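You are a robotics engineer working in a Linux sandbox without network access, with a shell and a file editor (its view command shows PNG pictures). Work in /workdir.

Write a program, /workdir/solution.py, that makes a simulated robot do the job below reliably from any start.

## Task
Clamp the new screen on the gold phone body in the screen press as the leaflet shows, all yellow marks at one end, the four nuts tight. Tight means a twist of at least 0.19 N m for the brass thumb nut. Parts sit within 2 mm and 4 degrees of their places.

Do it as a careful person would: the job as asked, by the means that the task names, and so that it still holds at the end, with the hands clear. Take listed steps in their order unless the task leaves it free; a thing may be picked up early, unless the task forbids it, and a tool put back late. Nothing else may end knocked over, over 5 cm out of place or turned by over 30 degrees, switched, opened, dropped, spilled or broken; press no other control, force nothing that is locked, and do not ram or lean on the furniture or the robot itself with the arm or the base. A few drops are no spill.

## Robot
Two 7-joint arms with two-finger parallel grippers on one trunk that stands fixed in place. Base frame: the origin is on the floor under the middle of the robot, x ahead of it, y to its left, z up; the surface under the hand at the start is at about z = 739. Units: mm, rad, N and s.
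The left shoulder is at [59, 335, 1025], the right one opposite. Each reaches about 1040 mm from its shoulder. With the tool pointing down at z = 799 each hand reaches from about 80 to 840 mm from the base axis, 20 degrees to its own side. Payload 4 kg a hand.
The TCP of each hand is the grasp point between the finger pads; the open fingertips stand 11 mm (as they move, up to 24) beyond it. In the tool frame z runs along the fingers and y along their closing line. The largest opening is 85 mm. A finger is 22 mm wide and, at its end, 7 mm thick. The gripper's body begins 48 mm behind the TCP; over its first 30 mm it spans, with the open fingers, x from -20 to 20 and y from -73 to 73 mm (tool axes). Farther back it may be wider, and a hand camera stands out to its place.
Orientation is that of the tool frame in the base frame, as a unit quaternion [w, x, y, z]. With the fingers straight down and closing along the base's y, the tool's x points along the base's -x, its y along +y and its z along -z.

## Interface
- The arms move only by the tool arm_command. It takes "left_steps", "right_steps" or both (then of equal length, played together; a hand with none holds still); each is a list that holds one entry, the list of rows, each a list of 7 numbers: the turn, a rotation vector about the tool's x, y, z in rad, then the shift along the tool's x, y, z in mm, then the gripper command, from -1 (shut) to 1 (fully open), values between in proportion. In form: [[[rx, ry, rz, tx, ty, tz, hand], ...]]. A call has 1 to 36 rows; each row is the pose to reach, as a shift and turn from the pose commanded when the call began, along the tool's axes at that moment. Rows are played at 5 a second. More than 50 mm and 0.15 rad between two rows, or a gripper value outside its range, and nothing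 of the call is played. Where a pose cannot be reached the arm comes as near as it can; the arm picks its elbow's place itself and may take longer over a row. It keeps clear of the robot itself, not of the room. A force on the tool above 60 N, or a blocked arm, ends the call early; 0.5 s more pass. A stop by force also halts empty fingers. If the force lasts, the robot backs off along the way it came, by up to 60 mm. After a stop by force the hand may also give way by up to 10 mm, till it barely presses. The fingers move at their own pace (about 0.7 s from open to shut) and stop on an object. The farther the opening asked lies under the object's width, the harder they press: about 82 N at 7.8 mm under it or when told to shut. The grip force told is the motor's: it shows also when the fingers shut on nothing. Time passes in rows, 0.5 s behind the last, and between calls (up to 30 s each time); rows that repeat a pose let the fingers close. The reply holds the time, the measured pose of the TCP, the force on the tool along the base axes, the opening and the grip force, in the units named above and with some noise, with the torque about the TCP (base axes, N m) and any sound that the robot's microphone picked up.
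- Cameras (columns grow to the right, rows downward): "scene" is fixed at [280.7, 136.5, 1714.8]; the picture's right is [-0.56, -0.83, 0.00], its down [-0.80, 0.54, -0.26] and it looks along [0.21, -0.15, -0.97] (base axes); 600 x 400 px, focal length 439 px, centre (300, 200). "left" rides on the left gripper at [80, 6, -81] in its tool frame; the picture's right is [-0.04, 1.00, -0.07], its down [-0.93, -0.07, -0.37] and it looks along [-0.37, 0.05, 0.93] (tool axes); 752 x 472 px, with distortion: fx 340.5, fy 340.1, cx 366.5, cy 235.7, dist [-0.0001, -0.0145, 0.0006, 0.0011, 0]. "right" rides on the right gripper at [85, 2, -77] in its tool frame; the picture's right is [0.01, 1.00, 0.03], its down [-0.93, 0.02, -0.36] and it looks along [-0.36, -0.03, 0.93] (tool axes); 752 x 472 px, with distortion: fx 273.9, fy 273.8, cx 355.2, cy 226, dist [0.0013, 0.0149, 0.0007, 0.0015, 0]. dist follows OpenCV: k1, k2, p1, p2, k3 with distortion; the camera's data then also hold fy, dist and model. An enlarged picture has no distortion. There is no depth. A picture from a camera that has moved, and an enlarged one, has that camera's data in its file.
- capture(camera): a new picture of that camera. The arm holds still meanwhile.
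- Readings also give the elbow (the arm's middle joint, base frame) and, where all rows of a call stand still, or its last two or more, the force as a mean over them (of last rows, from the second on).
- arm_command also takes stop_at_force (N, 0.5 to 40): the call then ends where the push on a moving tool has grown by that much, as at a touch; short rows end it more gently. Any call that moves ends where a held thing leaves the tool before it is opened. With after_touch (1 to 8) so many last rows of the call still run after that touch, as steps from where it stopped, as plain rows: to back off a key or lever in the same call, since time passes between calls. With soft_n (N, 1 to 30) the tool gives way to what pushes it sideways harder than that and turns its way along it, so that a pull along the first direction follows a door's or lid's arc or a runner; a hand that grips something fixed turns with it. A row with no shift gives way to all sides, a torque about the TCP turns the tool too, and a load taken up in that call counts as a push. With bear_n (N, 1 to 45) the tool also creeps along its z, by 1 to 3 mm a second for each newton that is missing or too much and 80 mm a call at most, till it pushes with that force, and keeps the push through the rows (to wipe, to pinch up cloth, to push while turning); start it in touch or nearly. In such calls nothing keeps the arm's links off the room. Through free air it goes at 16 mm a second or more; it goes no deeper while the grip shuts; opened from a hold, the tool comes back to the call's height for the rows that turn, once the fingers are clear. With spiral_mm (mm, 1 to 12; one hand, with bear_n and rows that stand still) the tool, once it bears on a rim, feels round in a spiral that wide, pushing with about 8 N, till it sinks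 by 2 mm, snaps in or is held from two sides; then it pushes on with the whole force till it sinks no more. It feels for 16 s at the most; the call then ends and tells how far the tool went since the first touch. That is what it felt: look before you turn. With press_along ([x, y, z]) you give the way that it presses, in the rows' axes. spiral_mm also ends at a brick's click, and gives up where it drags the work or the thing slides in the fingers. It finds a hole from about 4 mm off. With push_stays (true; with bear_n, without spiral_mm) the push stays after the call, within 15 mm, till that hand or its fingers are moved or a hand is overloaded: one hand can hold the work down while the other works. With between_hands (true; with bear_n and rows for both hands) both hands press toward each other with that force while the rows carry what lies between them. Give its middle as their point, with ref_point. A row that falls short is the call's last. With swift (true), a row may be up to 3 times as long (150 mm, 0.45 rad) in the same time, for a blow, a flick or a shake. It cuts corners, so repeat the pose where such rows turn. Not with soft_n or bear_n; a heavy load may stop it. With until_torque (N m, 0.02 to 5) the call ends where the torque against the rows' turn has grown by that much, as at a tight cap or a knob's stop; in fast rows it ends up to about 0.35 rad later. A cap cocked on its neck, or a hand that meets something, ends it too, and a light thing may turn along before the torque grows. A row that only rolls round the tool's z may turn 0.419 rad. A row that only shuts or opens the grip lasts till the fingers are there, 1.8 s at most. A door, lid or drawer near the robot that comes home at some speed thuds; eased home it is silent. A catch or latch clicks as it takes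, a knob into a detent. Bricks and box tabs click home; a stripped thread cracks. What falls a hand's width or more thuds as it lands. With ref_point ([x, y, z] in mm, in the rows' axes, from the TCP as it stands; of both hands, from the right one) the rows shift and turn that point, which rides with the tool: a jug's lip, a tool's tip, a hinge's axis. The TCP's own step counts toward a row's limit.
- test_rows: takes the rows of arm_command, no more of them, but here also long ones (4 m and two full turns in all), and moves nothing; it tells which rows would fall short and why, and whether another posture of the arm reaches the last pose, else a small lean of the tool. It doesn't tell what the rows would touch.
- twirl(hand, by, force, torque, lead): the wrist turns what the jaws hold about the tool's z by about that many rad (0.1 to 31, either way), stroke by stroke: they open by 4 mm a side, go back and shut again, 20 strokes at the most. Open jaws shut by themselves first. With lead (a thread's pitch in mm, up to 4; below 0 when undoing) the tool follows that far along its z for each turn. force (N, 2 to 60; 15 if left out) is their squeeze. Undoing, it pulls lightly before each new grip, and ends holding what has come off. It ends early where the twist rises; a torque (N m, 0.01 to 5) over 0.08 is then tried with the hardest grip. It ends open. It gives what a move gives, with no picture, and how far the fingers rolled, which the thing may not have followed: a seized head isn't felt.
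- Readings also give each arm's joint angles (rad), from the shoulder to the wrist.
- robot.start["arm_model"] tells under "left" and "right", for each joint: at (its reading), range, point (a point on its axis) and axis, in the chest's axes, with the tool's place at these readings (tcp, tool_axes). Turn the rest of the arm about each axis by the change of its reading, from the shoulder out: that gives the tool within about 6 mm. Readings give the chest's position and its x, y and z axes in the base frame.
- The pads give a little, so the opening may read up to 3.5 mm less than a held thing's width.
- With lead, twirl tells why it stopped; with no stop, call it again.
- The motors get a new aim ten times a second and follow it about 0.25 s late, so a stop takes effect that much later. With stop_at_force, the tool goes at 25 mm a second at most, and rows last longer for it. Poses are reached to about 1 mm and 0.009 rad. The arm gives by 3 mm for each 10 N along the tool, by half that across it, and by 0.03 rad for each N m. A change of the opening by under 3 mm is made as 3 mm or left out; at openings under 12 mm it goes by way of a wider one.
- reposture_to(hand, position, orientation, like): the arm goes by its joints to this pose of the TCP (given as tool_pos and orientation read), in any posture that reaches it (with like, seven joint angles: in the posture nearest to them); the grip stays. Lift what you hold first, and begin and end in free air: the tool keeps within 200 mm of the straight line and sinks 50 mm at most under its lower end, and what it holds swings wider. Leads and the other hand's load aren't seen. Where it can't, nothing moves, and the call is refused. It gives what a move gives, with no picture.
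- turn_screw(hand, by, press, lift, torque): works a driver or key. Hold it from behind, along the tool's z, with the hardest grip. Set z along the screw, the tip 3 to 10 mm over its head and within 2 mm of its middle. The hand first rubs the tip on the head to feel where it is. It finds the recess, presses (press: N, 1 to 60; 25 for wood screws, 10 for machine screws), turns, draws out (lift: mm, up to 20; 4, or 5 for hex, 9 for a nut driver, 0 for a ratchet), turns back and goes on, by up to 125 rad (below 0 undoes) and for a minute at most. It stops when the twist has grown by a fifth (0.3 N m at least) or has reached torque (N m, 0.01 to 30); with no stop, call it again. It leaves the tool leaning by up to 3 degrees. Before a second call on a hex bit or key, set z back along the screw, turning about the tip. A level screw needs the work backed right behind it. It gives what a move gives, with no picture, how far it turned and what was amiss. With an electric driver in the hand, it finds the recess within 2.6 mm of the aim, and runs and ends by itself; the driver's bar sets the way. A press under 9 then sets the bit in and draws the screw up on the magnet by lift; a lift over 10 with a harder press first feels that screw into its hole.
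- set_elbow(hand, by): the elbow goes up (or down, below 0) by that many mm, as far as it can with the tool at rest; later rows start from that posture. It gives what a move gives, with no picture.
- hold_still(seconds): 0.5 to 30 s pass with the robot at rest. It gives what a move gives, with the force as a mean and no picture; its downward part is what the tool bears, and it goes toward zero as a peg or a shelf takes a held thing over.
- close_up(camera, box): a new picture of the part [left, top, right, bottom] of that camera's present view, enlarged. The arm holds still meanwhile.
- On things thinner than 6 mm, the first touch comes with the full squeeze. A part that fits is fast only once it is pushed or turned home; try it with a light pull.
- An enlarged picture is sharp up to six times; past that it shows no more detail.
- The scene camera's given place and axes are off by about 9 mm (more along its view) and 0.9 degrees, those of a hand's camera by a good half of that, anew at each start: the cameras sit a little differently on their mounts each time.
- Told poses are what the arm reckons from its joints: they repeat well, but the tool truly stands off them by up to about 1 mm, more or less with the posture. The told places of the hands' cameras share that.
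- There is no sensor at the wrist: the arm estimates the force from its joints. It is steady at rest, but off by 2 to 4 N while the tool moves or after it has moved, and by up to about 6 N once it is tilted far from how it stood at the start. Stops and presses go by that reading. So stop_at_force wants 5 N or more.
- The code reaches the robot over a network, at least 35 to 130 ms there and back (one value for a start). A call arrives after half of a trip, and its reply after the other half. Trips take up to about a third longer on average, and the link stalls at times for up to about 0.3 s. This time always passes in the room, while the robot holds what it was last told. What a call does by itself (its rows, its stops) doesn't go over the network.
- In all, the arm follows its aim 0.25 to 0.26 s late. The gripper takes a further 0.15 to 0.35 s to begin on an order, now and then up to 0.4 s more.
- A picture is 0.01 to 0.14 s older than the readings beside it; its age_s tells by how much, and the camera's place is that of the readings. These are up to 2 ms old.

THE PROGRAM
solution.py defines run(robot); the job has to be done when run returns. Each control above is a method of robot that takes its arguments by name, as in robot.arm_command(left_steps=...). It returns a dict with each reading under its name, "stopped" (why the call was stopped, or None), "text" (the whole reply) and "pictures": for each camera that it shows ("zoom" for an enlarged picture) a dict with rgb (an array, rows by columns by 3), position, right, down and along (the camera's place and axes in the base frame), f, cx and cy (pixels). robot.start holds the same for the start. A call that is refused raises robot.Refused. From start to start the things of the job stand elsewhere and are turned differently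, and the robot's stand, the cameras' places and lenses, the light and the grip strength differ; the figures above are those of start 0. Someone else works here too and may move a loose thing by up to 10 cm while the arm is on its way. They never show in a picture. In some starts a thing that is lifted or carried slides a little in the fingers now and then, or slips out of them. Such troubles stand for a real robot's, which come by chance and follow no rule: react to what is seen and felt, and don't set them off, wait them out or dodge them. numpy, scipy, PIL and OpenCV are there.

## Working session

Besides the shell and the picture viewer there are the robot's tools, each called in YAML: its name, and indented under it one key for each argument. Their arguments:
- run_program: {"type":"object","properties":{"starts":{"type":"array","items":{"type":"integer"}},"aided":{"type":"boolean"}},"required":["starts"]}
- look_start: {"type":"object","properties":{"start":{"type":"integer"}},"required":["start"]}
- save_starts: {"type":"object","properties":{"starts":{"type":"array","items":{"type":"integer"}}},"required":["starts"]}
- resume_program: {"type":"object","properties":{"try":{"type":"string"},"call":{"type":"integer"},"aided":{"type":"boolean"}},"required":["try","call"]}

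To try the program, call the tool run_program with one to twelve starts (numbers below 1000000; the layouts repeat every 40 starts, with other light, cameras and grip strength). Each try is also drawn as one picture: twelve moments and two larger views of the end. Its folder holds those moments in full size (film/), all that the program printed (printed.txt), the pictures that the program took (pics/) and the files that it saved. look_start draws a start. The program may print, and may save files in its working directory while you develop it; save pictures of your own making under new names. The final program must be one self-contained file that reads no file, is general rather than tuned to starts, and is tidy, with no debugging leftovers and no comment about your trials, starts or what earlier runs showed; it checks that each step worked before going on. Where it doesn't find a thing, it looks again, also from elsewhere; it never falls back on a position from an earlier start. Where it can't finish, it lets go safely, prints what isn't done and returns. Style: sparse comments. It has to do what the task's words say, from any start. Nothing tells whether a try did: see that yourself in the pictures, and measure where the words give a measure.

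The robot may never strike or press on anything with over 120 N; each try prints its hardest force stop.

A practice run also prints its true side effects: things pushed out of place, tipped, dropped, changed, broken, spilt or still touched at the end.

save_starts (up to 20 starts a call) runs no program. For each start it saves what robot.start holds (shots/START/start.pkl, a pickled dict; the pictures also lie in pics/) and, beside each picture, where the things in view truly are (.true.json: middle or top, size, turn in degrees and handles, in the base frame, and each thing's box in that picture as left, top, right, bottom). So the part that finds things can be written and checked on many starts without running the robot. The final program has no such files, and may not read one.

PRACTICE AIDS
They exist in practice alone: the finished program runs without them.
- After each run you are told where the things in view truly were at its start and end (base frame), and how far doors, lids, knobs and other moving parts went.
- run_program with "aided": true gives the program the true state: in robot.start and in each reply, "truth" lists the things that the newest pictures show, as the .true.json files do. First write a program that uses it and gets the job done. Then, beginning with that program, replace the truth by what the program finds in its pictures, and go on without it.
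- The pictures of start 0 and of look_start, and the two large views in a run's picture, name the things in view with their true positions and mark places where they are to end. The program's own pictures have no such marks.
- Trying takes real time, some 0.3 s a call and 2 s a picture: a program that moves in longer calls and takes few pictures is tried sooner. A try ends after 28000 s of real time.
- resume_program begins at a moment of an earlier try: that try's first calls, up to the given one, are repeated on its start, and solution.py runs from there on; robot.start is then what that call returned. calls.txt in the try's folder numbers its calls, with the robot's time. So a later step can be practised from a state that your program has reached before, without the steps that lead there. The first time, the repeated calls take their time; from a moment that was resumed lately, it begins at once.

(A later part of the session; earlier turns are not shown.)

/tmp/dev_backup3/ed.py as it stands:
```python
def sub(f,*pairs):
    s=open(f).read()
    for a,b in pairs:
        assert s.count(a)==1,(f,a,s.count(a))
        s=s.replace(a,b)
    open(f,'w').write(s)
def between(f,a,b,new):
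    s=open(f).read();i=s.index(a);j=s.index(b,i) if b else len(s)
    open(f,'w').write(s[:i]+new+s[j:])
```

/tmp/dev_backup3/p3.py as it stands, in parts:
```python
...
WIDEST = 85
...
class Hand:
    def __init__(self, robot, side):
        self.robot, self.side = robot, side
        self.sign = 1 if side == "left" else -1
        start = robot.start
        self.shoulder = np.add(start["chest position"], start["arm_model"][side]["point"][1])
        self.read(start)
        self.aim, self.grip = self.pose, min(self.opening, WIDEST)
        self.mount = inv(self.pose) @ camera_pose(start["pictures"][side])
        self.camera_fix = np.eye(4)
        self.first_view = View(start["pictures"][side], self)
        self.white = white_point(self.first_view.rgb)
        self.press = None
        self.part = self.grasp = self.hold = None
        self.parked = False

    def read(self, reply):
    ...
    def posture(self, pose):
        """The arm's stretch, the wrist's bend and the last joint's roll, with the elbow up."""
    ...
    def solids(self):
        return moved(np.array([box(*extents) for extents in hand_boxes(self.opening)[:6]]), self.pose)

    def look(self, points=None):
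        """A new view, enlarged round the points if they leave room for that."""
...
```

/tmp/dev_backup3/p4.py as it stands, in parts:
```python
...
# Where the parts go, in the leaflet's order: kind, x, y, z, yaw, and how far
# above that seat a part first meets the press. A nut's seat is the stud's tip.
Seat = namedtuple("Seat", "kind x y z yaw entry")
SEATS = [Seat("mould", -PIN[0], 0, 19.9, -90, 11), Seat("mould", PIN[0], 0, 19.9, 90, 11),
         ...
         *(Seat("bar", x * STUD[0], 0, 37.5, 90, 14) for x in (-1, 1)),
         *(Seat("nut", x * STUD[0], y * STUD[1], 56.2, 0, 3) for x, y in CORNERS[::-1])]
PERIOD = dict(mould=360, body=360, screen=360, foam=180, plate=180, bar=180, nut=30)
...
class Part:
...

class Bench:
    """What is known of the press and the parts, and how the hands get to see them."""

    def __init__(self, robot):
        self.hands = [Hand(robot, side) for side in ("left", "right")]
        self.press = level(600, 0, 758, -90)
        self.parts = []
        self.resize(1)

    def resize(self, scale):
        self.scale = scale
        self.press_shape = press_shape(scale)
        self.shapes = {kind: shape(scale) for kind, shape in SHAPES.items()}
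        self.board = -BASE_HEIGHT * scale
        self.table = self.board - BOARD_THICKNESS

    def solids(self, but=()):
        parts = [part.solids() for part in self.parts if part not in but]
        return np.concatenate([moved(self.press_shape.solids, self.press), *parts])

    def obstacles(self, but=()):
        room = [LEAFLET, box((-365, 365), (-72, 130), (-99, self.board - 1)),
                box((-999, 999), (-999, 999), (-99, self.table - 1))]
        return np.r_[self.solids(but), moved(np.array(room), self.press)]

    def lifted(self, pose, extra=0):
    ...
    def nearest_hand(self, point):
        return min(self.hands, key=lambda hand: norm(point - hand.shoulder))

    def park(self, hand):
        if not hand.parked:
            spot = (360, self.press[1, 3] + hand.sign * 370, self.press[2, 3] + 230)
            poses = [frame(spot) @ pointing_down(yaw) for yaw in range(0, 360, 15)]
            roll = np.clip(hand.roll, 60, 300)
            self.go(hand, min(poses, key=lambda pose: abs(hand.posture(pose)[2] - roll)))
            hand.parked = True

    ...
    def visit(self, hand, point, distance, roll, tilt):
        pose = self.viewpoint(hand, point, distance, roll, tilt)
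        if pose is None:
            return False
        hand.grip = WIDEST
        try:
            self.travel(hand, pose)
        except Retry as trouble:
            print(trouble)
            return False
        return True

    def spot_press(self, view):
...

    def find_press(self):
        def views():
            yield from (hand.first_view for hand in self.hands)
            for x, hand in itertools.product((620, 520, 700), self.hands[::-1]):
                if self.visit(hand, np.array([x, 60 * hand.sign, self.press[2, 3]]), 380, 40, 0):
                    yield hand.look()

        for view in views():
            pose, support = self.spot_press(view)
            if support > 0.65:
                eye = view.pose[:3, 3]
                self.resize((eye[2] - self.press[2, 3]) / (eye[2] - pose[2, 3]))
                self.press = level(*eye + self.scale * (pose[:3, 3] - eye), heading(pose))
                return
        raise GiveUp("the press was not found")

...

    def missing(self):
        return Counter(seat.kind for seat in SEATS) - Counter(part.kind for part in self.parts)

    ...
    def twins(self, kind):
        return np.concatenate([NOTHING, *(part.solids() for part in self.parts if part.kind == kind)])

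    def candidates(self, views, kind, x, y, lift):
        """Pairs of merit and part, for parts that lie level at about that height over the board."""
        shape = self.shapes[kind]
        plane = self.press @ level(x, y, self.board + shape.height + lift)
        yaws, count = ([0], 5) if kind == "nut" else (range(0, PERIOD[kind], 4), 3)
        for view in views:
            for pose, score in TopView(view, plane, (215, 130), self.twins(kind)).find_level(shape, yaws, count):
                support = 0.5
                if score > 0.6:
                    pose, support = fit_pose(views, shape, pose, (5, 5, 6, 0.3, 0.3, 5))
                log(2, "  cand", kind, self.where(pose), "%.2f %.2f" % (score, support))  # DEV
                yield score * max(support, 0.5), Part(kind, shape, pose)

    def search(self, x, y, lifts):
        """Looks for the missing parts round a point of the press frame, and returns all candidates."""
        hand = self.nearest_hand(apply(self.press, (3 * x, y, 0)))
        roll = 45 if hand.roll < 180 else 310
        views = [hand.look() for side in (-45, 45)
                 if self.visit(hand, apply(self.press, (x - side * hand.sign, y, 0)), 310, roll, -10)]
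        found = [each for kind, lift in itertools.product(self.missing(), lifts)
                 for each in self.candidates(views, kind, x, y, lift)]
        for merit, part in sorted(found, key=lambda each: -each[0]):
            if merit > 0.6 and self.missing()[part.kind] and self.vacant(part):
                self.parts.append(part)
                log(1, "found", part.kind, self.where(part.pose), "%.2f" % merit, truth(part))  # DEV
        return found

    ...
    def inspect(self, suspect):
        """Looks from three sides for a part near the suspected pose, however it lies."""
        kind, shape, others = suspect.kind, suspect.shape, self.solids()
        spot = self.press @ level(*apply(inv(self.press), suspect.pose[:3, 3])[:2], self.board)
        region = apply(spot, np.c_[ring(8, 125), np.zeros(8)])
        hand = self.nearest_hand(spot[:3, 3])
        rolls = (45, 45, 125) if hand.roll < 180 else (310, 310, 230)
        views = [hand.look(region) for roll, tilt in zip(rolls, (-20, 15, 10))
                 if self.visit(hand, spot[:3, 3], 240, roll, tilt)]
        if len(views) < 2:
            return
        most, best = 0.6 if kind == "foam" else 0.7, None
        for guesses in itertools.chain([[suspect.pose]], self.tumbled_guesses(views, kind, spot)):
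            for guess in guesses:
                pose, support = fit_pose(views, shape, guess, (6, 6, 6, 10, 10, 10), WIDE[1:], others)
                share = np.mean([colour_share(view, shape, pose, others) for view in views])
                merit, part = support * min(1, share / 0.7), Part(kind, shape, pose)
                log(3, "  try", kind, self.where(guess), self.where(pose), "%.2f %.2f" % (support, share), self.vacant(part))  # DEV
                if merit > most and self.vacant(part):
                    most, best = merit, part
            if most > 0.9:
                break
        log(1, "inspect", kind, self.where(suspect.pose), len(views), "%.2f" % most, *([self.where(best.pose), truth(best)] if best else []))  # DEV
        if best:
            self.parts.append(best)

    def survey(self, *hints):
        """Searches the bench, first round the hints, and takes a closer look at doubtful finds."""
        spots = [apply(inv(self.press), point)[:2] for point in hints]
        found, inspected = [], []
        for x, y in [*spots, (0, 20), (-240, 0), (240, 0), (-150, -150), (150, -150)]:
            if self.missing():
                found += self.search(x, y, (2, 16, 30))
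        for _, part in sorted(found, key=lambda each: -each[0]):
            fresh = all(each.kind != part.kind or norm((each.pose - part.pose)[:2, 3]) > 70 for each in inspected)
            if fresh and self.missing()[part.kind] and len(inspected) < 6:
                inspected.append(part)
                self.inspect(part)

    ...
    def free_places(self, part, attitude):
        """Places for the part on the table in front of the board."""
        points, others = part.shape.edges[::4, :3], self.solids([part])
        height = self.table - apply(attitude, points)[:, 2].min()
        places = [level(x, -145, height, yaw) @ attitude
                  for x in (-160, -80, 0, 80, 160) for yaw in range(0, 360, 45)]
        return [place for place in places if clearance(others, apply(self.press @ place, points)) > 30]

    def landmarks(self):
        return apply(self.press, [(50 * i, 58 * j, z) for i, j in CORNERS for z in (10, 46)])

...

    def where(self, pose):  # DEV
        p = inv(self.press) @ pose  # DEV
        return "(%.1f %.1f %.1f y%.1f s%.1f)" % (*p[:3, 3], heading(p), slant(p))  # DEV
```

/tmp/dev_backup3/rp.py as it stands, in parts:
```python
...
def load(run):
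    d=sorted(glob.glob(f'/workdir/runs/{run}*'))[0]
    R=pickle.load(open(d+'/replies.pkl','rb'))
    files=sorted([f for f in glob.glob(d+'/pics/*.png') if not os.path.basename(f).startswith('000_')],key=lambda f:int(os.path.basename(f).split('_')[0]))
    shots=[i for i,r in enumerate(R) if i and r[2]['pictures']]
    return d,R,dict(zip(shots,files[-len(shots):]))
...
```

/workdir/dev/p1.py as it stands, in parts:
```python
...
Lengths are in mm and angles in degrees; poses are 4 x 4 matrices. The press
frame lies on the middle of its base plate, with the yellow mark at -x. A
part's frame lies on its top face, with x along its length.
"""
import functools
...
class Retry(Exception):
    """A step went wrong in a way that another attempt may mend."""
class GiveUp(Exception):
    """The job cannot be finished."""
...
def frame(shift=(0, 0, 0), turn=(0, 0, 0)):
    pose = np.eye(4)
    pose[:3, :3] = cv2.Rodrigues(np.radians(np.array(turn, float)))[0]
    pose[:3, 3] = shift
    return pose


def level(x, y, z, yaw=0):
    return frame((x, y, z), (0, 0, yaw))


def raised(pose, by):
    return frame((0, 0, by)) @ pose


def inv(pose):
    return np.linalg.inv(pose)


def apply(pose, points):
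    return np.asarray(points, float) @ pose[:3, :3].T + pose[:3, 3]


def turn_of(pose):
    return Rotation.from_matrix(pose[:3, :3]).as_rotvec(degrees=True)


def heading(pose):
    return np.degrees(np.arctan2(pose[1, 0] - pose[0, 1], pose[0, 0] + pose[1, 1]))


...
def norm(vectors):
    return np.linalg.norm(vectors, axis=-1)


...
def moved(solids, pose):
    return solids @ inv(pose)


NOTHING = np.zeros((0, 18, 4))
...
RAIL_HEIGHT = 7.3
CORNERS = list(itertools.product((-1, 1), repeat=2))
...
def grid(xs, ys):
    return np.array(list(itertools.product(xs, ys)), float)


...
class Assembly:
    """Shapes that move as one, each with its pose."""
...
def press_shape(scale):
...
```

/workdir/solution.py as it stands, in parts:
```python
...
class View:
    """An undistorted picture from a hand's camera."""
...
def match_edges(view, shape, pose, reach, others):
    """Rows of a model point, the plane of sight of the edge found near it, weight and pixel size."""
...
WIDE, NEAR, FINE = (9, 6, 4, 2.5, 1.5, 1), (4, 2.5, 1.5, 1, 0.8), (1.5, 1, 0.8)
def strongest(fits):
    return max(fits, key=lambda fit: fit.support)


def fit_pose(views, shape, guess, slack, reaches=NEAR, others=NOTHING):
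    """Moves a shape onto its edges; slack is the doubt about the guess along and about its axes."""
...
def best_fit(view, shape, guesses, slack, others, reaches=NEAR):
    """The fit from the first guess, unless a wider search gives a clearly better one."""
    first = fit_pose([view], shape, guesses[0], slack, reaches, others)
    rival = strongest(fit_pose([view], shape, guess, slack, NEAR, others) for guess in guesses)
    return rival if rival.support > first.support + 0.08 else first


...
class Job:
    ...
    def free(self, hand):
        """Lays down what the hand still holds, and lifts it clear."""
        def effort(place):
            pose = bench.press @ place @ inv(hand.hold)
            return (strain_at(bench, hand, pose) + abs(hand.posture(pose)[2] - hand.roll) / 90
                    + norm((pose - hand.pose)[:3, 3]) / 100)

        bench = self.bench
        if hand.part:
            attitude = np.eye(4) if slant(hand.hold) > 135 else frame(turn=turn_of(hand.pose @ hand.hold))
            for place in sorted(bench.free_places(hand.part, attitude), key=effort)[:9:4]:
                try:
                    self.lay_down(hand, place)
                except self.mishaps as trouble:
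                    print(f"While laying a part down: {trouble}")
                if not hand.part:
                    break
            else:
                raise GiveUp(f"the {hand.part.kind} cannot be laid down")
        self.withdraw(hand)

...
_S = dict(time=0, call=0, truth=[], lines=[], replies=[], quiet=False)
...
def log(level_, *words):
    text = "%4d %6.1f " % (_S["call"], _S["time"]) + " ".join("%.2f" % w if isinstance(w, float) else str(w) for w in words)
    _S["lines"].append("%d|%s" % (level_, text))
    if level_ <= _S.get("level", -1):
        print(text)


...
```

```bash
cd /workdir && python - <<'E'
import sys;sys.path.insert(0,'dev')
from ed import *
f='dev/p4.py'
sub(f,('''# above that seat a part first meets the press. A nut's seat is the stud's tip.
''','''# above that seat a part first meets the press.
'''),("56.2, 0, 3)","51.5, 0, 3)"),
('''        self.press = level(600, 0, 758, -90)
''','''        self.room = self.press = level(600, 0, 758, -90)
'''),
('''        return np.r_[self.solids(but), moved(np.array(room), self.press)]
''','''        return np.r_[self.solids(but), moved(np.array(room), self.room)]
'''),
('''            spot = (360, self.press[1, 3] + hand.sign * 370, self.press[2, 3] + 230)''','''            spot = (360, self.room[1, 3] + hand.sign * 370, self.room[2, 3] + 230)'''),
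('''        hand.grip = WIDEST
        try:''','''        if not hand.part:
            hand.grip = WIDEST
        try:'''),
('''        plane = self.press @ level(x, y, self.board + shape.height + lift)
''','''        rails = 0 if kind in ("mould", "nut") else RAIL_HEIGHT
        plane = self.room @ level(x, y, self.board + rails + shape.height + lift)
'''),
('''    def candidates(self, views, kind, x, y, lift):
        """Pairs of merit and part, for parts that lie level at about that height over the board."""
''','''    def candidates(self, views, kind, x, y, lift):
        """Pairs of merit and part, for parts that lie level about that far over their usual height."""
'''),
("(5, 5, 6, 0.3, 0.3, 5))","(5, 5, 6 if lift else 0.7, 0.3, 0.3, 5))"),
('''        """Looks for the missing parts round a point of the press frame, and returns all candidates."""
        hand = self.nearest_hand(apply(self.press, (3 * x, y, 0)))''','''        """Looks for the missing parts round a point of the room frame, and returns all candidates."""
        hand = self.nearest_hand(apply(self.room, (3 * x, y, 0)))'''),
("self.visit(hand, apply(self.press, (x - side * hand.sign, y, 0))","self.visit(hand, apply(self.room, (x - side * hand.sign, y, 0))"),
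("spot = self.press @ level(*apply(inv(self.press), suspect.pose[:3, 3])[:2], self.board)","spot = self.room @ level(*apply(inv(self.room), suspect.pose[:3, 3])[:2], self.board)"),
("spots = [apply(inv(self.press), point)[:2] for point in hints]","spots = [apply(inv(self.room), point)[:2] for point in hints]"),
("self.search(x, y, (2, 16, 30))","self.search(x, y, (-2, 12, 26))"),
('''        """Places for the part on the table in front of the board."""''','''        """Places on the table in front of the board, given like seats in the press frame."""'''),
("places = [level(x, -145, height, yaw) @ attitude\n","places = [inv(self.press) @ self.room @ level(x, -145, height, yaw) @ attitude\n"),
)
between(f,"    def find_press(self):","    def missing(self):",'''    def overviews(self, hands):
        for x, hand in itertools.product((620, 520, 700), hands):
            if self.visit(hand, np.array([x, 60 * hand.sign, self.press[2, 3]]), 380, 40, 0):
                yield hand.look()

    def find_press(self):
        for view in itertools.chain([hand.first_view for hand in self.hands], self.overviews(self.hands)):
            pose, support = self.spot_press(view)
            if support > 0.65:
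                eye = view.pose[:3, 3]
                self.resize((eye[2] - self.press[2, 3]) / (eye[2] - pose[2, 3]))
                self.room = self.press = level(*eye + self.scale * (pose[:3, 3] - eye), heading(pose))
                return
        raise GiveUp("the press was not found")

    def calibrate(self, hand):
        """Measures the press, its size and the true seat of the hand's camera; tells if all views agree."""
        sightings, guess = [], self.press
        doubt = np.array([5, 5, 5, 0.6, 0.6, 0.6, 20, 20, 8, 0.1, 0.1, 5, 0.1])

        def misses(x):
            fix, press = frame(x[:3], x[3:6]), guess @ frame(x[6:9], x[9:12])
            result = [x / doubt]
            for told, points, planes, weight in sightings:
                local = planes @ inv(told @ fix) @ press
                result.append(weight * ((local[:, :3] * points).sum(1) + local[:, 3] / (1 + x[12])))
            return np.concatenate(result)

        x, hand.camera_fix = np.r_[np.zeros(12), self.scale - 1], np.eye(4)
        for stand in ((300, 40, -15), (175, 45, 12), (175, 110, -12), (175, 175, -38), (185, 240, -5),
                      (250, 300, -30), (200, 270, -20), (220, 200, -25), (200, 80, 0), (180, 45, -30)):
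            if len(sightings) == 6 or not self.visit(hand, apply(self.press, (0, 0, 10)), *stand):
                continue
            view = hand.look(apply(self.press, [(100 * i, 70 * j, z) for i, j in CORNERS for z in (0, 30)]))
            pose, support = fit_pose([view], self.press_shape, self.press, (8, 8, 15, 2, 2, 3), WIDE)
            log(1, "calib", hand.side, stand, support, pose[:3, 3] - self.press[:3, 3])  # DEV
            if support < 0.7:
                view = hand.look()
                pose, support = self.spot_press(view)
            if support < 0.6:
                continue
            rows = match_edges(view, self.press_shape, pose, 1, NOTHING)
            sightings.append((view.told, rows[:, :3] / self.scale, rows[:, 3:7] @ view.pose, 4 * rows[:, 7] ** 0.5))
            x = least_squares(misses, x, loss="soft_l1", x_scale=doubt, ftol=1e-5).x
            log(1, "  agree", np.mean(np.abs(misses(x)) > 5), np.abs(x / doubt)[[0, 1, 2, 3, 4, 5, 8, 12]].max())  # DEV
            if np.mean(np.abs(misses(x)) > 5) > 0.06 or np.abs(x / doubt)[[*range(6), 8]].max() > 4.5:
                self.follow_press(pose)
                return False
            hand.camera_fix = frame(x[:3], x[3:6])
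            hand.press = self.press = guess @ frame(x[6:9], x[9:12])
            self.resize(1 + x[12])
        log(1, "calibrated", hand.side, x[:6], self.press[:3, 3], turn_of(self.press), "scale %.4f" % self.scale, "res", np.median(np.abs(misses(x))) * 0.25)  # DEV
        offset = (self.press - self.room)[:3, 3]
        self.room = self.press if norm(offset[:2]) < 30 else raised(self.room, offset[2])
        return len(sightings) >= 4

    def assembly(self):
        seated = [(part.shape, inv(self.press) @ part.pose) for part in self.parts if part.seat]
        return Assembly([(self.press_shape, np.eye(4)), *seated])

    def follow_press(self, pose):
        """The press stands loose, so it is taken to be where it was last seen, with all that sits in it."""
        shift = level(*pose[:2, 3], 0, heading(pose)) @ inv(level(*self.press[:2, 3], 0, heading(self.press)))
        self.press = shift @ self.press
        for part in self.parts:
            if part.seat:
                part.pose = shift @ part.pose
        for hand in self.hands:
            hand.press = raised(self.press, (hand.press - self.press)[2, 3])

    def find_press_again(self, hand):
        for view in self.overviews([hand]):
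            nearby = fit_pose([view], self.assembly(), hand.press, (15, 15, 0.3, 0.05, 0.05, 6), (14, *WIDE))
            pose, support = strongest([nearby, self.spot_press(view)])
            if support > 0.6:
                return self.follow_press(pose)

    def landmarks(self):
        return apply(self.press, [(50 * i, 58 * j, z) for i, j in CORNERS for z in (10, 46)])

    def press_in(self, view):
        """The press as this view shows it, which cancels the errors of the arm's posture."""
        known = view.hand.press
        guesses = [known @ level(x, y, 0) for x, y in grid((0, -7, 7), (0, -7, 7))]
        loose = joined(part for part in self.parts if not part.seat)
        rough = best_fit(view, self.assembly(), guesses, (4, 4, 0.3, 0.05, 0.05, 2), loose)
        exact = fit_pose([view], self.press_shape, rough.pose, (1, 1, 0.3, 0.05, 0.05, 0.3), FINE, joined(self.parts))
        log(2, "  press", *["%.2f %s %.2f" % (f.support, (inv(known) @ f.pose)[:3, 3], heading(inv(known) @ f.pose)) for f in (rough, exact)])  # DEV
        pose, support = exact if exact.support > 0.6 else rough
        if support < 0.45:
            self.find_press_again(view.hand)
            raise Retry("the press has moved")
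        self.follow_press(pose)
        return pose

''')
s=open(f).read();i=s.rindex("    def landmarks(self):");j=s.index("    def where(self");open(f,'w').write(s[:i]+s[j:])
sub(f,('''        parts = [part.solids() for part in self.parts if part not in but]
        return np.concatenate([moved(self.press_shape.solids, self.press), *parts])
''','''        parts = joined(part for part in self.parts if part not in but)
        return np.r_[moved(self.press_shape.solids, self.press), parts]
'''),
('''        return np.concatenate([NOTHING, *(part.solids() for part in self.parts if part.kind == kind)])
''','''        return joined(part for part in self.parts if part.kind == kind)
'''),
('''class Bench:
''','''def joined(parts):
    return np.concatenate([NOTHING, *(part.solids() for part in parts)])


class Bench:
'''))
sub('dev/p3.py',("        self.press = None\n","        self.press = np.eye(4)\n"))
sub('dev/p1.py',('''frame lies on the middle of its base plate, with the yellow mark at -x. A
part's frame lies on its top face, with x along its length.
''','''frame lies on the middle of its base plate, with the yellow mark at -x; the
room frame stays where that was at first. A part's frame lies on its top face,
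with x along its length.
'''))
E
python build.py && cat > dev/t3.py <<'E'
import sys,glob,pickle,os,types,time
sys.path.insert(0,'/workdir');sys.path.insert(0,'/workdir/dev')
from PIL import Image
import solution as S
from solution import *
rng=np.random.default_rng(0)
def make(d):
    h=types.SimpleNamespace(camera_fix=d['fix'],white=d['white'],solids=lambda d=d:d['fingers'],press=d['known'])
    v=View(dict(d['pic'],rgb=np.array(Image.open(d['file']).convert('RGB'))),h)
    b=Bench.__new__(Bench);b.resize(d['scale']);b.press=d['press'];b.hands=[h];b.parts=[];b.find_press_again=lambda h:None
    for k,p,s in d['parts']:
        q=Part(k,b.shapes[k],p);b.parts.append(q)
        if s:
            q.seat=Seat(*s);q.pose=b.press@level(*b.scale*np.array([s[1],s[2],54 if k=='nut' else s[3]]),s[4])
    return b,v
if __name__=='__main__':
  for f in sorted(glob.glob('/tmp/dp/%s*.pkl'%sys.argv[1])):
    print(f)
    for d in pickle.load(open(f,'rb')):
        b,v=make(d);t=time.process_time();n=sum(bool(p.seat) for p in b.parts)
        try: p=b.press_in(v)
        except Retry: p=None
        line=S._S['lines'][-1][22:];t=time.process_time()-t
        b,v=make(d);v.hand.press=v.hand.press@level(*rng.uniform(-8,8,2),0,rng.uniform(-3,3))
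        try: q=b.press_in(v)
        except Retry: q=None
        print(d['call'],n,line,'%.1fs'%t,'| old',(inv(d['known'])@d['old'])[:2,3],'| pert',None if p is None or q is None else '%.1f %.1f'%(norm((p-q)[:3,3]),heading(inv(p)@q)))
E
export OMP_NUM_THREADS=1 OPENBLAS_NUM_THREADS=1; python dev/t3.py 015 > /tmp/a.txt 2>&1 & python dev/t3.py '01[34]' > /tmp/b.txt 2>&1; wait; sed -E 's/ +/ /g' /tmp/b.txt
```

```text
1636 lines
/tmp/dp/013_start3.pkl
42 0 0.99 [0.61 0.49 0.78] -0.00 0.99 [0.59 0.52 0.86] 0.00 0.0s | old [0.6 0.52] | pert 0.0 0.0
48 0 0.96 [0.54 0.36 0.82] -0.00 0.96 [0.52 0.39 0.89] -0.00 0.0s | old [0.53 0.39] | pert 0.0 0.0
58 1 0.85 [-0.23 0.14 -0.2 ] -0.11 0.94 [-0.27 0.06 0.02] -0.03 0.4s | old [-0.27 0.1 ] | pert 0.0 0.0
64 1 0.86 [-0.25 0.43 -0.26] -0.13 0.95 [-0.31 0.35 -0.05] -0.03 0.4s | old [-0.31 0.4 ] | pert 0.0 -0.0
73 2 0.95 [-0.4 0.15 0.01] 0.06 0.91 [-0.28 0.05 0.14] -0.03 0.0s | old [-0.27 0.04] | pert 0.0 -0.0
79 2 0.89 [-0.35 0.42 -0.56] 0.05 0.96 [-0.26 0.15 -0.24] -0.03 0.4s | old [-0.28 0.15] | pert 0.0 0.0
88 3 0.88 [-0.09 0.19 0.39] -0.06 0.98 [-0.14 0.09 0.53] -0.03 0.4s | old [-0.14 0.09] | pert 0.0 -0.0
94 3 0.87 [ 0.12 -0.04 0.54] 0.09 0.98 [ 0.11 -0.02 0.69] -0.04 0.5s | old [ 0.13 -0.03] | pert 0.0 -0.0
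107 4 0.87 [-0.4 -0.51 -0.22] -0.02 0.81 [-0.33 -0.54 -0.22] -0.07 0.4s | old [-0.3 -0.54] | pert 0.0 0.0
115 4 0.84 [-0.17 0.25 -0.26] 0.07 0.91 [-0.09 0.21 0.01] -0.03 0.5s | old [-0.11 0.21] | pert 0.0 -0.0
124 5 0.88 [-0.06 -0.12 0.38] 0.06 0.98 [-0.11 -0.06 0.54] -0.02 0.5s | old [-0.1 -0.07] | pert 0.0 -0.0
130 5 0.90 [ 0.33 -0.02 0.57] 0.05 0.96 [ 0.32 -0.09 0.68] -0.02 0.5s | old [ 0.34 -0.1 ] | pert 0.0 0.0
138 5 0.91 [0.05 0.08 0.46] -0.03 0.98 [0.1 0.1 0.6] -0.04 0.5s | old [0.11 0.1 ] | pert 0.0 -0.0
145 5 0.88 [0.29 0.16 0.29] -0.08 0.97 [0.32 0.16 0.38] -0.02 0.5s | old [0.33 0.15] | pert 0.0 -0.0
153 6 0.76 [0.39 0.45 0.61] -0.14 0.98 [0.37 0.48 0.83] -0.04 0.5s | old [0.39 0.45] | pert 0.0 -0.0
159 6 0.85 [0.39 0.13 0.56] -0.15 0.99 [0.41 0.15 0.73] -0.05 0.6s | old [0.42 0.13] | pert 0.0 -0.0
168 7 0.77 [ 0.27 -0.31 -0.11] -0.30 0.90 [ 0.1 -0.17 0.1 ] -0.03 0.6s | old [ 0.14 -0.14] | pert 0.0 0.0
174 7 0.79 [ 0.01 -0.2 -0.52] -0.30 0.98 [-0.2 -0.16 -0.15] -0.09 0.6s | old [-0.15 -0.08] | pert 0.0 0.0
182 8 0.70 [-0.49 0.04 -0.19] 0.00 0.92 [-0.46 -0.16 0.13] -0.05 0.7s | old [-0.44 -0.14] | pert 0.0 0.0
195 8 0.71 [-1.08 0.31 -0.24] -0.17 0.94 [-0.99 0.21 -0.12] -0.09 0.6s | old [-0.96 0.27] | pert 0.1 0.0
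204 9 0.64 [0.43 0.64 0.38] -0.20 0.88 [0.4 0.49 0.39] -0.15 0.6s | old [0.4 0.4] | pert 0.5 -0.1
224 9 0.72 [-0.06 0.67 -0.49] -0.20 0.00 [-0.06 0.67 -0.49] -0.20 0.7s | old [-0. 0.] | pert 0.0 0.0
233 10 0.75 [ 1.11 -0.02 1.49] -0.45 0.95 [1.08 0.08 1.34] -0.15 0.8s | old [1.03 0.06] | pert 0.0 -0.0
246 10 0.61 [ 0.86 -0.19 0.52] -0.13 0.97 [ 0.8 -0.06 0.63] -0.08 0.7s | old [ 0.69 -0.04] | pert 0.0 -0.0
254 11 0.68 [0.51 0.2 0.9 ] -0.15 0.97 [0.39 0.39 0.81] -0.09 0.8s | old [0.22 0.31] | pert 0.0 -0.0
267 11 0.68 [0.29 0.55 0.24] 0.16 0.96 [0.18 0.34 0.11] -0.01 0.9s | old [0.18 0.39] | pert 0.0 -0.0
/tmp/dp/014_start1.pkl
42 0 0.98 [ 0.13 -0.17 0.05] -0.01 0.98 [ 0.12 -0.17 0.06] -0.00 0.0s | old [ 0.12 -0.23] | pert 0.0 0.0
56 0 0.95 [ 0.07 -0.32 0.16] -0.04 0.95 [ 0.06 -0.32 0.17] -0.04 0.0s | old [ 0.06 -0.29] | pert 0.0 -0.0
62 0 0.97 [-0.19 -0.22 -0.06] -0.00 0.97 [-0.19 -0.23 -0.08] -0.00 0.0s | old [-0.2 -0.2] | pert 0.0 0.0
72 1 0.95 [ 0.3 -0.73 -0.96] -0.10 0.91 [ 0.23 -0.74 -0.49] -0.04 0.0s | old [ 0.22 -0.73] | pert 0.0 0.0
78 1 0.93 [ 0.05 -0.79 -0.74] -0.12 0.94 [-0.05 -0.79 -0.25] -0.04 0.0s | old [-0.05 -0.78] | pert 0.0 -0.0
88 2 0.95 [-0.18 -0.04 0.06] -0.06 0.96 [-0.15 -0.05 0.14] -0.03 0.0s | old [-0.14 -0.05] | pert 0.0 0.0
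94 2 0.95 [-0.01 -0.04 -0.28] -0.10 0.98 [ 0. -0.06 -0.1 ] -0.01 0.0s | old [-0.01 -0.05] | pert 0.0 0.0
102 3 0.97 [ 0.61 -0.27 -0.13] -0.01 0.98 [ 0.43 -0.44 -0.03] 0.01 0.1s | old [ 0.42 -0.48] | pert 0.0 0.0
117 3 0.93 [-0.31 -0.24 0.01] -0.04 0.99 [-0.29 -0.2 0.05] 0.01 0.1s | old [-0.29 -0.2 ] | pert 0.0 -0.0
123 3 0.90 [-0.32 -0.04 -0.2 ] -0.08 0.98 [-0.35 0.02 -0.03] -0.00 0.4s | old [-0.36 0.02] | pert 0.0 -0.0
136 4 0.79 [ 0.16 -0.05 0.14] -0.12 0.76 [0.14 0.06 0.16] -0.03 0.4s | old [0.13 0.06] | pert 0.0 -0.0
145 4 0.89 [ 0.14 -0.01 -0.21] -0.09 0.96 [ 0.16 0.07 -0. ] 0.00 0.5s | old [0.15 0.08] | pert 2.3 -2.3
153 5 0.90 [-0.03 -0.02 -0.1 ] -0.12 0.93 [ 0.02 0.06 -0.03] -0.01 0.4s | old [0.03 0.06] | pert 0.0 -0.0
159 5 0.90 [ 0.06 -0.09 -0.01] -0.07 0.96 [0.09 0. 0.22] 0.01 0.5s | old [0.09 0.01] | pert 0.0 0.0
167 6 0.84 [ 0.3 -0.03 0.05] -0.04 0.96 [0.16 0.23 0.25] 0.04 0.5s | old [0.15 0.24] | pert 0.0 0.0
173 6 0.83 [-0.08 0.36 0.23] -0.03 0.98 [-0.14 0.47 0.41] 0.03 0.6s | old [-0.15 0.49] | pert 0.0 -0.0
182 7 0.81 [-0.33 -0.09 -0.23] -0.12 1.00 [-0.4 0.06 -0.23] -0.06 0.6s | old [-0.2 0.15] | pert 0.0 -0.0
188 7 0.81 [-0.12 -0.15 -0.27] -0.09 1.00 [-0.07 -0.03 -0.06] -0.01 0.6s | old [-0.05 -0.01] | pert 0.0 -0.0
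197 8 0.84 [ 0.15 -0.16 0.45] 0.09 0.98 [ 0.12 -0.25 0.48] 0.04 0.6s | old [ 0.1 -0.28] | pert 0.0 -0.0
210 8 0.80 [ 0.16 -0.11 0.27] -0.10 0.95 [ 0.13 -0.12 0.4 ] -0.06 0.7s | old [ 0.11 -0.13] | pert 0.0 -0.0
219 9 0.84 [-0.41 0.29 0.25] -0.02 0.96 [-0.22 0.07 0.2 ] -0.14 0.7s | old [-0.22 -0.02] | pert 0.0 -0.0
231 9 0.79 [-0.23 -0.1 -0.26] -0.05 0.93 [-0.34 0.12 -0.19] 0.10 0.7s | old [-0.22 0.02] | pert 0.0 -0.0
240 10 0.83 [ 0.23 -0.05 0.34] -0.12 0.84 [0.15 0.05 0.35] -0.01 0.7s | old [0.1 0.08] | pert 0.0 -0.0
252 10 0.76 [ 0.12 -0.23 0.66] -0.01 0.00 [ 0.12 -0.23 0.66] -0.01 0.8s | old [-0. 0.] | pert 0.5 0.1
260 11 0.74 [ 0.3 -0.17 0.4 ] -0.01 0.94 [ 0.37 -0.07 0.41] 0.07 0.9s | old [ 0.31 -0.09] | pert 0.0 -0.0
273 11 0.73 [0.7 0.09 0.31] 0.48 1.00 [ 0.68 -0.05 0.13] 0.23 0.9s | old [ 0.6 -0.31] | pert 0.0 -0.0
/tmp/dp/014_start17.pkl
42 0 0.98 [ 0.17 -0.04 0.08] 0.05 0.98 [ 0.16 -0.04 0.12] 0.05 0.0s | old [ 0.17 -0.04] | pert 0.0 0.0
48 0 1.00 [-0.08 0.05 0.04] 0.03 1.00 [-0.09 0.05 0.05] 0.03 0.0s | old [-0.08 0.05] | pert 0.0 0.0
58 1 0.92 [-0.05 -0.29 -0.15] -0.04 0.99 [-0.03 -0.31 -0.08] 0.01 0.0s | old [-0.03 -0.31] | pert 0.0 0.0
64 1 0.86 [-0.03 -0.52 -0.01] -0.03 0.90 [-0.01 -0.55 0.06] 0.04 0.3s | old [-0.03 -0.55] | pert 0.0 -0.0
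73 2 0.91 [ 0.12 -0.29 0.39] -0.18 0.87 [ 0.04 -0.38 0.51] -0.02 0.3s | old [ 0.04 -0.38] | pert 0.0 -0.0
79 2 0.85 [0.15 0.13 0.18] -0.01 0.96 [ 0.02 -0.21 0.55] 0.00 0.4s | old [ 0.04 -0.22] | pert 0.0 -0.0
/tmp/dp/014_start19.pkl
43 0 0.98 [-0.21 -0.02 0.24] 0.01 0.98 [-0.23 -0.02 0.27] 0.01 0.0s | old [-0.24 0.02] | pert 0.0 -0.0
49 0 0.99 [-0.26 0.09 0.01] 0.00 0.99 [-0.25 0.08 0.01] 0.00 0.0s | old [-0.26 0.12] | pert 0.0 0.0
57 1 0.94 [ 0.4 -0.58 -0.23] -0.05 0.96 [ 0.41 -0.61 -0.13] 0.00 0.0s | old [ 0.37 -0.61] | pert 0.0 0.0
63 1 0.94 [ 0.58 -0.59 -0.03] 0.02 0.92 [ 0.58 -0.61 0.05] 0.06 0.0s | old [ 0.57 -0.61] | pert 0.0 0.0
72 2 0.87 [0.1 0.08 0.05] 0.17 0.86 [0.03 0.05 0.19] 0.08 0.3s | old [0. 0.05] | pert 0.0 0.0
78 2 0.81 [ 0.07 0.38 -0.19] 0.06 0.87 [ 0.12 0.1 -0.24] -0.00 0.4s | old [0.13 0.09] | pert 0.0 -0.0
87 3 0.81 [-0. -0.1 -0.09] 0.21 0.92 [ 0.08 -0.21 -0.19] 0.05 0.4s | old [ 0.1 -0.2] | pert 0.0 0.0
111 3 0.88 [ 0.17 -0.2 0.36] 0.09 0.94 [ 0.03 -0.11 0.13] 0.04 0.5s | old [ 0.05 -0.12] | pert 0.0 -0.0
125 4 0.78 [-0.24 0.32 0.37] 0.24 0.80 [0.15 0.22 0.41] 0.01 0.5s | old [0.17 0.21] | pert 0.0 -0.0
134 4 0.82 [-0.11 0.18 0.29] 0.07 0.97 [0.05 0.19 0.14] 0.01 0.5s | old [0.04 0.19] | pert 0.0 0.0
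143 5 0.76 [ 0.2 -0.13 -0.16] 0.05 0.94 [ 0.11 -0.13 -0.15] 0.01 0.4s | old [ 0.12 -0.13] | pert 0.1 0.0
149 5 0.79 [0.35 0.18 0.06] 0.16 0.94 [ 0.17 0.08 -0.14] 0.06 0.5s | old [0.19 0.07] | pert 0.0 -0.0
157 6 0.84 [-0.19 0.46 0.45] 0.14 0.98 [-0.15 0.23 0.3 ] 0.09 0.6s | old [-0.15 0.2 ] | pert 0.0 -0.0
206 6 0.76 [-0.06 0.99 0.13] 0.00 0.91 [0.01 0.49 0.08] 0.05 0.6s | old [0.01 0.48] | pert 0.0 -0.0
212 6 0.72 [0.03 0.94 0.11] 0.03 0.99 [ 0.08 0.48 -0.01] 0.03 0.6s | old [0.08 0.47] | pert 0.0 -0.0
221 7 0.79 [ 0.61 0.88 -0.25] -0.04 0.71 [ 0.41 0.45 -0.04] -0.05 0.6s | old [0.4 0.46] | pert 0.0 -0.0
227 7 0.77 [ 0.19 0.71 -0.06] -0.05 0.85 [ 0.04 0.24 -0.03] 0.00 0.6s | old [-0.11 0.18] | pert 0.0 0.0
236 8 0.80 [ 0.49 0.63 -0. ] -0.12 0.97 [ 0.4 0.09 -0.06] 0.00 0.7s | old [0.4 0.18] | pert 0.0 0.0
249 8 0.74 [0.74 0.5 0.07] 0.23 0.93 [ 0.61 0.24 -0.07] 0.19 0.7s | old [0.6 0.21] | pert 0.0 -0.0
258 9 0.78 [0.08 1.1 0.54] -0.03 0.85 [-0.09 0.68 0.25] 0.17 0.7s | old [-0.04 0.66] | pert 0.0 0.0
271 9 0.70 [0.24 1.48 0.02] 0.27 0.00 [0.24 1.48 0.02] 0.27 0.7s | old [-0. 0.] | pert 0.4 -0.3
292 10 0.79 [0.36 1.65 0.51] -0.08 0.91 [0.37 1.3 0.33] 0.04 0.8s | old [0.29 1.52] | pert 0.0 -0.0
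305 10 0.82 [0.32 1.43 0.83] 0.19 0.97 [0.3 1.33 0.57] 0.13 0.8s | old [0.21 1.24] | pert 0.0 -0.0
337 11 0.82 [-0.4 1.7 1.47] -0.11 0.97 [-0.28 1.6 1.29] -0.01 1.0s | old [-0.06 1.57] | pert 0.0 0.0
357 11 0.72 [0.21 1.58 1.13] 0.33 0.00 [0.21 1.58 1.13] 0.33 0.9s | old [-0. 0.] | pert 0.2 -0.1
/tmp/dp/014_start2.pkl
47 0 0.96 [ 0.25 -0.47 0.37] -0.03 0.95 [ 0.24 -0.47 0.4 ] -0.04 0.0s | old [ 0.24 -0.44] | pert 0.0 -0.0
53 0 1.00 [ 0.08 -0.21 0.36] -0.07 1.00 [ 0.08 -0.21 0.39] -0.07 0.0s | old [ 0.07 -0.18] | pert 0.0 0.0
61 1 0.97 [-0.16 0.27 -0.2 ] -0.08 0.99 [-0.18 0.23 -0.07] -0.06 0.0s | old [-0.2 0.24] | pert 0.0 0.0
67 1 0.99 [ 0.12 0.37 -0.03] -0.07 0.98 [0.13 0.33 0.06] -0.05 0.0s | old [0.11 0.34] | pert 0.0 0.0
78 2 0.97 [-0.23 0.07 0.04] 0.04 1.00 [-0.19 0.07 0.13] 0.03 0.0s | old [-0.19 0.08] | pert 3.6 -2.6
84 2 0.87 [-0.17 0.09 0.46] 0.01 0.99 [-0.09 0.29 0.45] 0.04 0.4s | old [-0.07 0.29] | pert 0.0 -0.0
93 3 0.96 [ 0.66 -0.86 -0.12] 0.08 0.91 [ 0.76 -0.59 -0.06] 0.04 0.1s | old [ 0.7 -0.62] | pert 0.2 -0.1
109 3 0.98 [-0.09 0.22 0.06] -0.04 1.00 [-0.03 0.32 0.25] 0.02 0.1s | old [-0.03 0.32] | pert 0.0 -0.0
115 3 0.86 [ 0.03 0.5 -0.04] 0.12 0.98 [0.07 0.23 0. ] 0.04 0.5s | old [0.08 0.23] | pert None
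128 4 0.84 [-0.02 0.23 0.19] -0.12 0.88 [-0.02 0.15 0.31] -0.04 0.4s | old [-0.01 0.15] | pert 1.7 1.2
137 4 0.85 [0.02 0.5 0.26] 0.03 0.95 [0.17 0.28 0.14] -0.02 0.5s | old [0.17 0.27] | pert 0.0 0.0
145 5 0.88 [0.26 0.26 0.15] -0.16 0.96 [0.26 0.17 0.29] -0.09 0.4s | old [0.27 0.17] | pert 0.0 -0.0
151 5 0.81 [-0.11 0.28 0.56] -0.08 1.00 [0.06 0.13 0.37] -0.06 0.5s | old [0.06 0.12] | pert 0.1 0.0
212 6 0.66 [-0.01 0.58 0.41] -0.01 0.99 [0. 0.46 0.4 ] 0.03 0.5s | old [0.04 0.42] | pert 0.0 -0.0
218 6 0.68 [0.09 0.7 0.24] -0.05 0.99 [0.15 0.54 0.16] -0.01 0.6s | old [0.15 0.52] | pert 0.0 0.0
```

```bash
sed -E 's/ +/ /g; s/\[ /[/g' /tmp/a.txt | awk '{print}' | cut -c1-130 | awk 'NR==1 || /pkl/ || $3<0.78 || /None/ || !/pert 0\.[01]/ || $1>240 && $1<470' | head -70
```

```text
/tmp/dp/015_start10.pkl
239 4 0.77 [0.78 3.19 -0.89] 2.22 0.72 [0.67 3.15 -1.26] 2.34 0.4s | old [0. 0.] | pert 3.8 -3.3
248 4 0.54 [0.72 4.41 -0.32] 1.05 0.88 [0.77 3.75 -0.03] 1.70 0.5s | old [0. 0.] | pert None
256 4 0.47 [0.54 0.96 -0.51] 0.28 0.44 [0.61 0.91 -0.72] 0.37 0.5s | old [0. 0.] | pert 2.5 2.1
265 4 0.55 [0.6 1.31 -0.29] 1.13 0.36 [0.74 1.28 -0.27] 1.07 0.4s | old [0. 0.] | pert 0.0 0.0
274 4 0.59 [0.66 2.8 -1.29] 2.37 0.97 [0.81 3.28 -1.47] 2.32 0.5s | old [0. 0.] | pert 0.0 0.0
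297 5 0.78 [0.33 3.25 -0.06] 1.97 0.95 [-0.07 3.5 0.1 ] 2.25 0.4s | old [-0. 0.] | pert 0.0 0.0
347 5 0.83 [-0.02 3.74 -0.13] 2.19 0.96 [0.15 3.6 -0.07] 2.26 0.5s | old [-0. 0.] | pert 0.0 -0.0
398 5 0.73 [1.06 3.09 -0.31] 2.71 0.94 [0.79 3.31 -1.09] 2.38 0.5s | old [0. 0.] | pert 3.2 -3.4
404 5 0.49 [0.19 0.02 -0.49] 0.14 0.40 [0.37 -0.18 -0.66] 0.34 0.5s | old [0. 0.] | pert 3.6 2.2
428 6 0.64 [0.01 2.18 -0.01] 1.34 0.69 [-0.03 2.12 0.08] 1.21 0.6s | old [-0.31 0.26] | pert 5.8 -4.6
479 6 0.50 [0.81 1.55 -0.6 ] 1.19 0.51 [0.99 1.42 -0.46] 1.04 0.6s | old [0. 0.] | pert None
531 6 0.63 [0.11 1.89 -0.07] 1.31 0.67 [0.07 1.77 -0.02] 1.18 0.6s | old [-0. 0.] | pert 1.8 1.1
583 6 0.52 [0.52 1.57 -0.63] 1.22 0.49 [0.6 1.57 -0.48] 1.10 0.6s | old [0. 0.] | pert 0.5 -0.4
635 6 0.60 [0.03 1.89 -0.14] 1.43 0.67 [0.04 1.69 -0.09] 1.29 0.6s | old [-0. 0.] | pert 1.6 1.0
/tmp/dp/015_start4.pkl
222 5 0.73 [0.16 0.22 -0.57] -0.06 0.89 [0.05 0.05 -0.37] -0.07 0.5s | old [0.06 0.04] | pert 0.0 0.0
228 5 0.68 [0.38 0.27 -0.22] 0.06 0.93 [0.22 0.19 -0.47] 0.02 0.5s | old [0.18 0.18] | pert 0.0 0.0
234 5 0.63 [0.2 0.6 0.23] -0.07 0.98 [0.27 0.1 -0.08] -0.02 0.5s | old [0.28 0.07] | pert 0.2 -0.1
258 6 0.74 [-0.05 0.08 0.36] -0.16 0.97 [-0.06 -0.02 0.44] -0.09 0.6s | old [-0.05 -0.05] | pert 0.0 -0.0
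264 6 0.79 [0.04 -0.17 0.13] -0.07 0.98 [0.1 -0.33 0.19] -0.07 0.6s | old [0.1 -0.35] | pert 0.0 0.0
430 7 0.72 [-0.02 0. -0.96] -0.10 0.91 [-0.38 -0.26 -0.75] -0.01 0.6s | old [-0.33 -0.15] | pert 0.0 0.0
436 7 0.66 [0.14 -0.21 -0.92] -0.16 0.97 [-0.28 -0.46 -0.61] -0.04 0.6s | old [-0.26 -0.26] | pert 0.1 -0.0
466 8 0.49 [0.56 -0.39 -1.02] -0.28 0.91 [0.46 -0.19 -0.71] -0.03 0.7s | old [0.3 0.08] | pert 0.0 -0.0
479 8 0.54 [0.12 -0.12 -0.34] 0.04 0.89 [0.15 -0.19 -0.33] 0.03 0.6s | old [0.12 -0.16] | pert 0.0 0.0
487 8 0.61 [0.35 0.04 -0.54] -0.29 0.84 [0.01 -0.46 -0.34] -0.12 0.7s | old [-0.2 -0.17] | pert 0.2 -0.0
494 8 0.54 [0.2 -0.04 -0.24] 0.01 0.92 [0.21 -0.14 -0.24] 0.03 0.7s | old [0.18 -0.11] | pert 0.0 -0.0
517 9 0.71 [0.05 0.92 -0.32] -0.15 0.81 [0.02 0.67 -0.14] -0.12 0.7s | old [0.01 0.63] | pert 0.0 0.0
530 9 0.70 [0.08 1.16 -0.24] 0.23 0.97 [-0.05 0.67 -0.08] 0.04 0.7s | old [0.03 0.7 ] | pert 0.0 -0.1
539 9 0.61 [0.08 0.18 -0.82] 0.07 1.00 [-0.02 -0.07 -0.78] 0.04 0.7s | old [0.24 0.23] | pert 0.1 0.0
546 9 0.65 [-0.31 0.4 -0.55] -0.36 0.00 [-0.31 0.4 -0.55] -0.36 0.7s | old [-0. 0.] | pert 0.0 0.0
554 9 0.63 [-0.27 -0.28 -0.75] -0.09 0.97 [-0.35 -0.54 -0.5 ] -0.18 0.7s | old [-0.2 -0.45] | pert 0.0 0.0
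560 9 0.35 [1.4 1.13 0.79] -0.60 0.48 [1.28 0.58 0.85] -0.70 0.7s | old [0.16 0.32] | pert None
573 9 0.62 [-0.88 0.91 -0.43] -0.94 0.00 [-0.88 0.91 -0.43] -0.94 0.6s | old [-0. 0.] | pert 0.0 -0.0
581 9 0.58 [-0.79 0.65 -1.04] -0.71 0.96 [-0.92 0.13 -0.97] -0.72 0.7s | old [-0.63 0.78] | pert 0.0 0.0
587 9 0.33 [1.92 -0.02 0.86] -1.39 0.79 [1.57 0.24 1.06] -1.51 0.7s | old [-0. 0.] | pert None
600 9 0.57 [1.55 -1.82 -0.61] -1.18 0.73 [1.69 -2.58 -0.7 ] -0.85 0.8s | old [-0. 0.] | pert 0.0 0.0
608 9 0.59 [1.82 -2.11 -0.89] -0.93 0.91 [1.67 -2.62 -0.8 ] -0.91 0.7s | old [1.95 -0.87] | pert 0.0 -0.0
614 9 0.31 [2.07 -1.08 0.13] 0.54 0.61 [2.66 -1.83 0.14] 0.64 0.7s | old [-0. 0.] | pert None
637 9 0.46 [1.29 3.17 1.02] -0.61 0.37 [0.89 2.98 1.02] -0.99 0.7s | old [-0. 0.] | pert None
643 9 0.29 [-0.87 -1.28 -0.4 ] 3.45 0.37 [-0.91 -1.4 -0.35] 3.54 0.8s | old [-0. 0.] | pert None
734 9 0.44 [-8.55 -8.22 -0.21] 2.51 0.44 [-8.82 -8.12 -0.29] 2.38 0.7s | old [0. -0.] | pert None
803 9 0.52 [-8.32 -8.48 -0.47] 2.26 0.40 [-8.21 -8.56 -0.49] 2.27 0.7s | old [0. -0.] | pert None
809 9 0.25 [-0.62 -0.18 0.03] -0.49 0.30 [-0.04 -0.32 -0.04] -0.48 0.6s | old [0. -0.] | pert None
832 9 0.26 [-0.17 -1.73 -0.09] -0.54 0.29 [-0.32 -1.5 -0.16] -0.70 0.8s | old [-0. 0.] | pert None
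838 9 0.23 [0.71 -0.14 0.03] 1.55 0.30 [1. 0.05 0. ] 1.51 0.8s | old [-0. 0.] | pert None
854 9 0.24 [0.33 -2.12 0.06] -0.46 0.25 [0.59 -2.27 0.04] -0.51 0.7s | old [-0. 0.] | pert None
860 9 0.24 [-0.2 -0.52 0.21] 0.95 0.36 [0.05 -1.23 0.09] 1.06 0.7s | old [-0. 0.] | pert None
916 9 0.24 [-0. -0.21 -0. ] 0.22 0.30 [0.14 -0.03 0.1 ] 0.34 0.7s | old [-0. 0.] | pert None
922 9 0.20 [0.22 -0.62 0.15] 1.24 0.18 [0.61 -0.51 0.2 ] 1.36 0.7s | old [-0. 0.] | pert None
938 9 0.25 [-0.44 -1.44 0.27] 0.09 0.38 [-0.1 -1.44 0.4 ] -0.05 0.7s | old [-0. 0.] | pert None
944 9 0.24 [0.29 -0.61 0.13] 0.58 0.36 [0.54 -0.38 0.06] 0.72 0.8s | old [-0. 0.] | pert None
962 9 0.18 [-1.18 0.32 -0.22] -1.66 0.21 [-1.15 0.41 -0.19] -1.79 0.7s | old [-0. 0.] | pert None
981 9 0.32 [-0.81 -0.5 -0.09] 1.09 0.43 [-0.84 -0.6 -0.21] 1.19 0.8s | old [-0. 0.] | pert None
988 9 0.29 [1.49 1.35 -0.07] 1.42 0.46 [1.51 1.54 -0.1 ] 1.52 0.7s | old [-0. 0.] | pert None
1004 9 0.24 [-0.19 0.67 0. ] 0.71 0.26 [-0.42 0.67 0.01] 0.79 0.7s | old [0. -0.] | pert None
1010 9 0.26 [-0.58 0.66 0.16] -0.32 0.26 [-0.25 1.11 0.25] -0.38 0.7s | old [0. -0.] | pert None
1036 9 0.28 [0.01 -0.32 0.01] 0.53 0.33 [-0.13 -0.4 0.06] 0.70 0.7s | old [0. -0.] | pert None
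1042 9 0.26 [-0.36 -0.56 0.09] 0.88 0.22 [-0.11 -0.09 0.21] 0.88 0.7s | old [0. -0.] | pert None
1069 9 0.29 [0.15 8.09 -0.01] 0.32 0.47 [-0. 7.93 0. ] 0.33 0.7s | old [-0. 0.] | pert None
1082 9 0.20 [0.12 0.11 0.01] -0.00 0.21 [-0.19 -0.15 0.11] 0.11 0.7s | old [-0. 0.] | pert None
1095 9 0.21 [0.75 0.69 -0.18] -0.27 0.31 [0.8 0.44 -0.14] -0.09 0.8s | old [-0. 0.] | pert None
1108 9 0.31 [0.37 8.54 0.07] -0.54 0.31 [0.52 8.6 0.09] -0.53 0.7s | old [-0. 0.] | pert None
1121 9 0.24 [-0.26 -0.29 0.33] -0.39 0.29 [-0.49 -0.79 0.37] -0.25 0.8s | old [-0. 0.] | pert None
1127 9 0.32 [0.53 0.66 0.14] 0.08 0.32 [0.46 0.62 0.07] 0.22 0.7s | old [-0. 0.] | pert None
```

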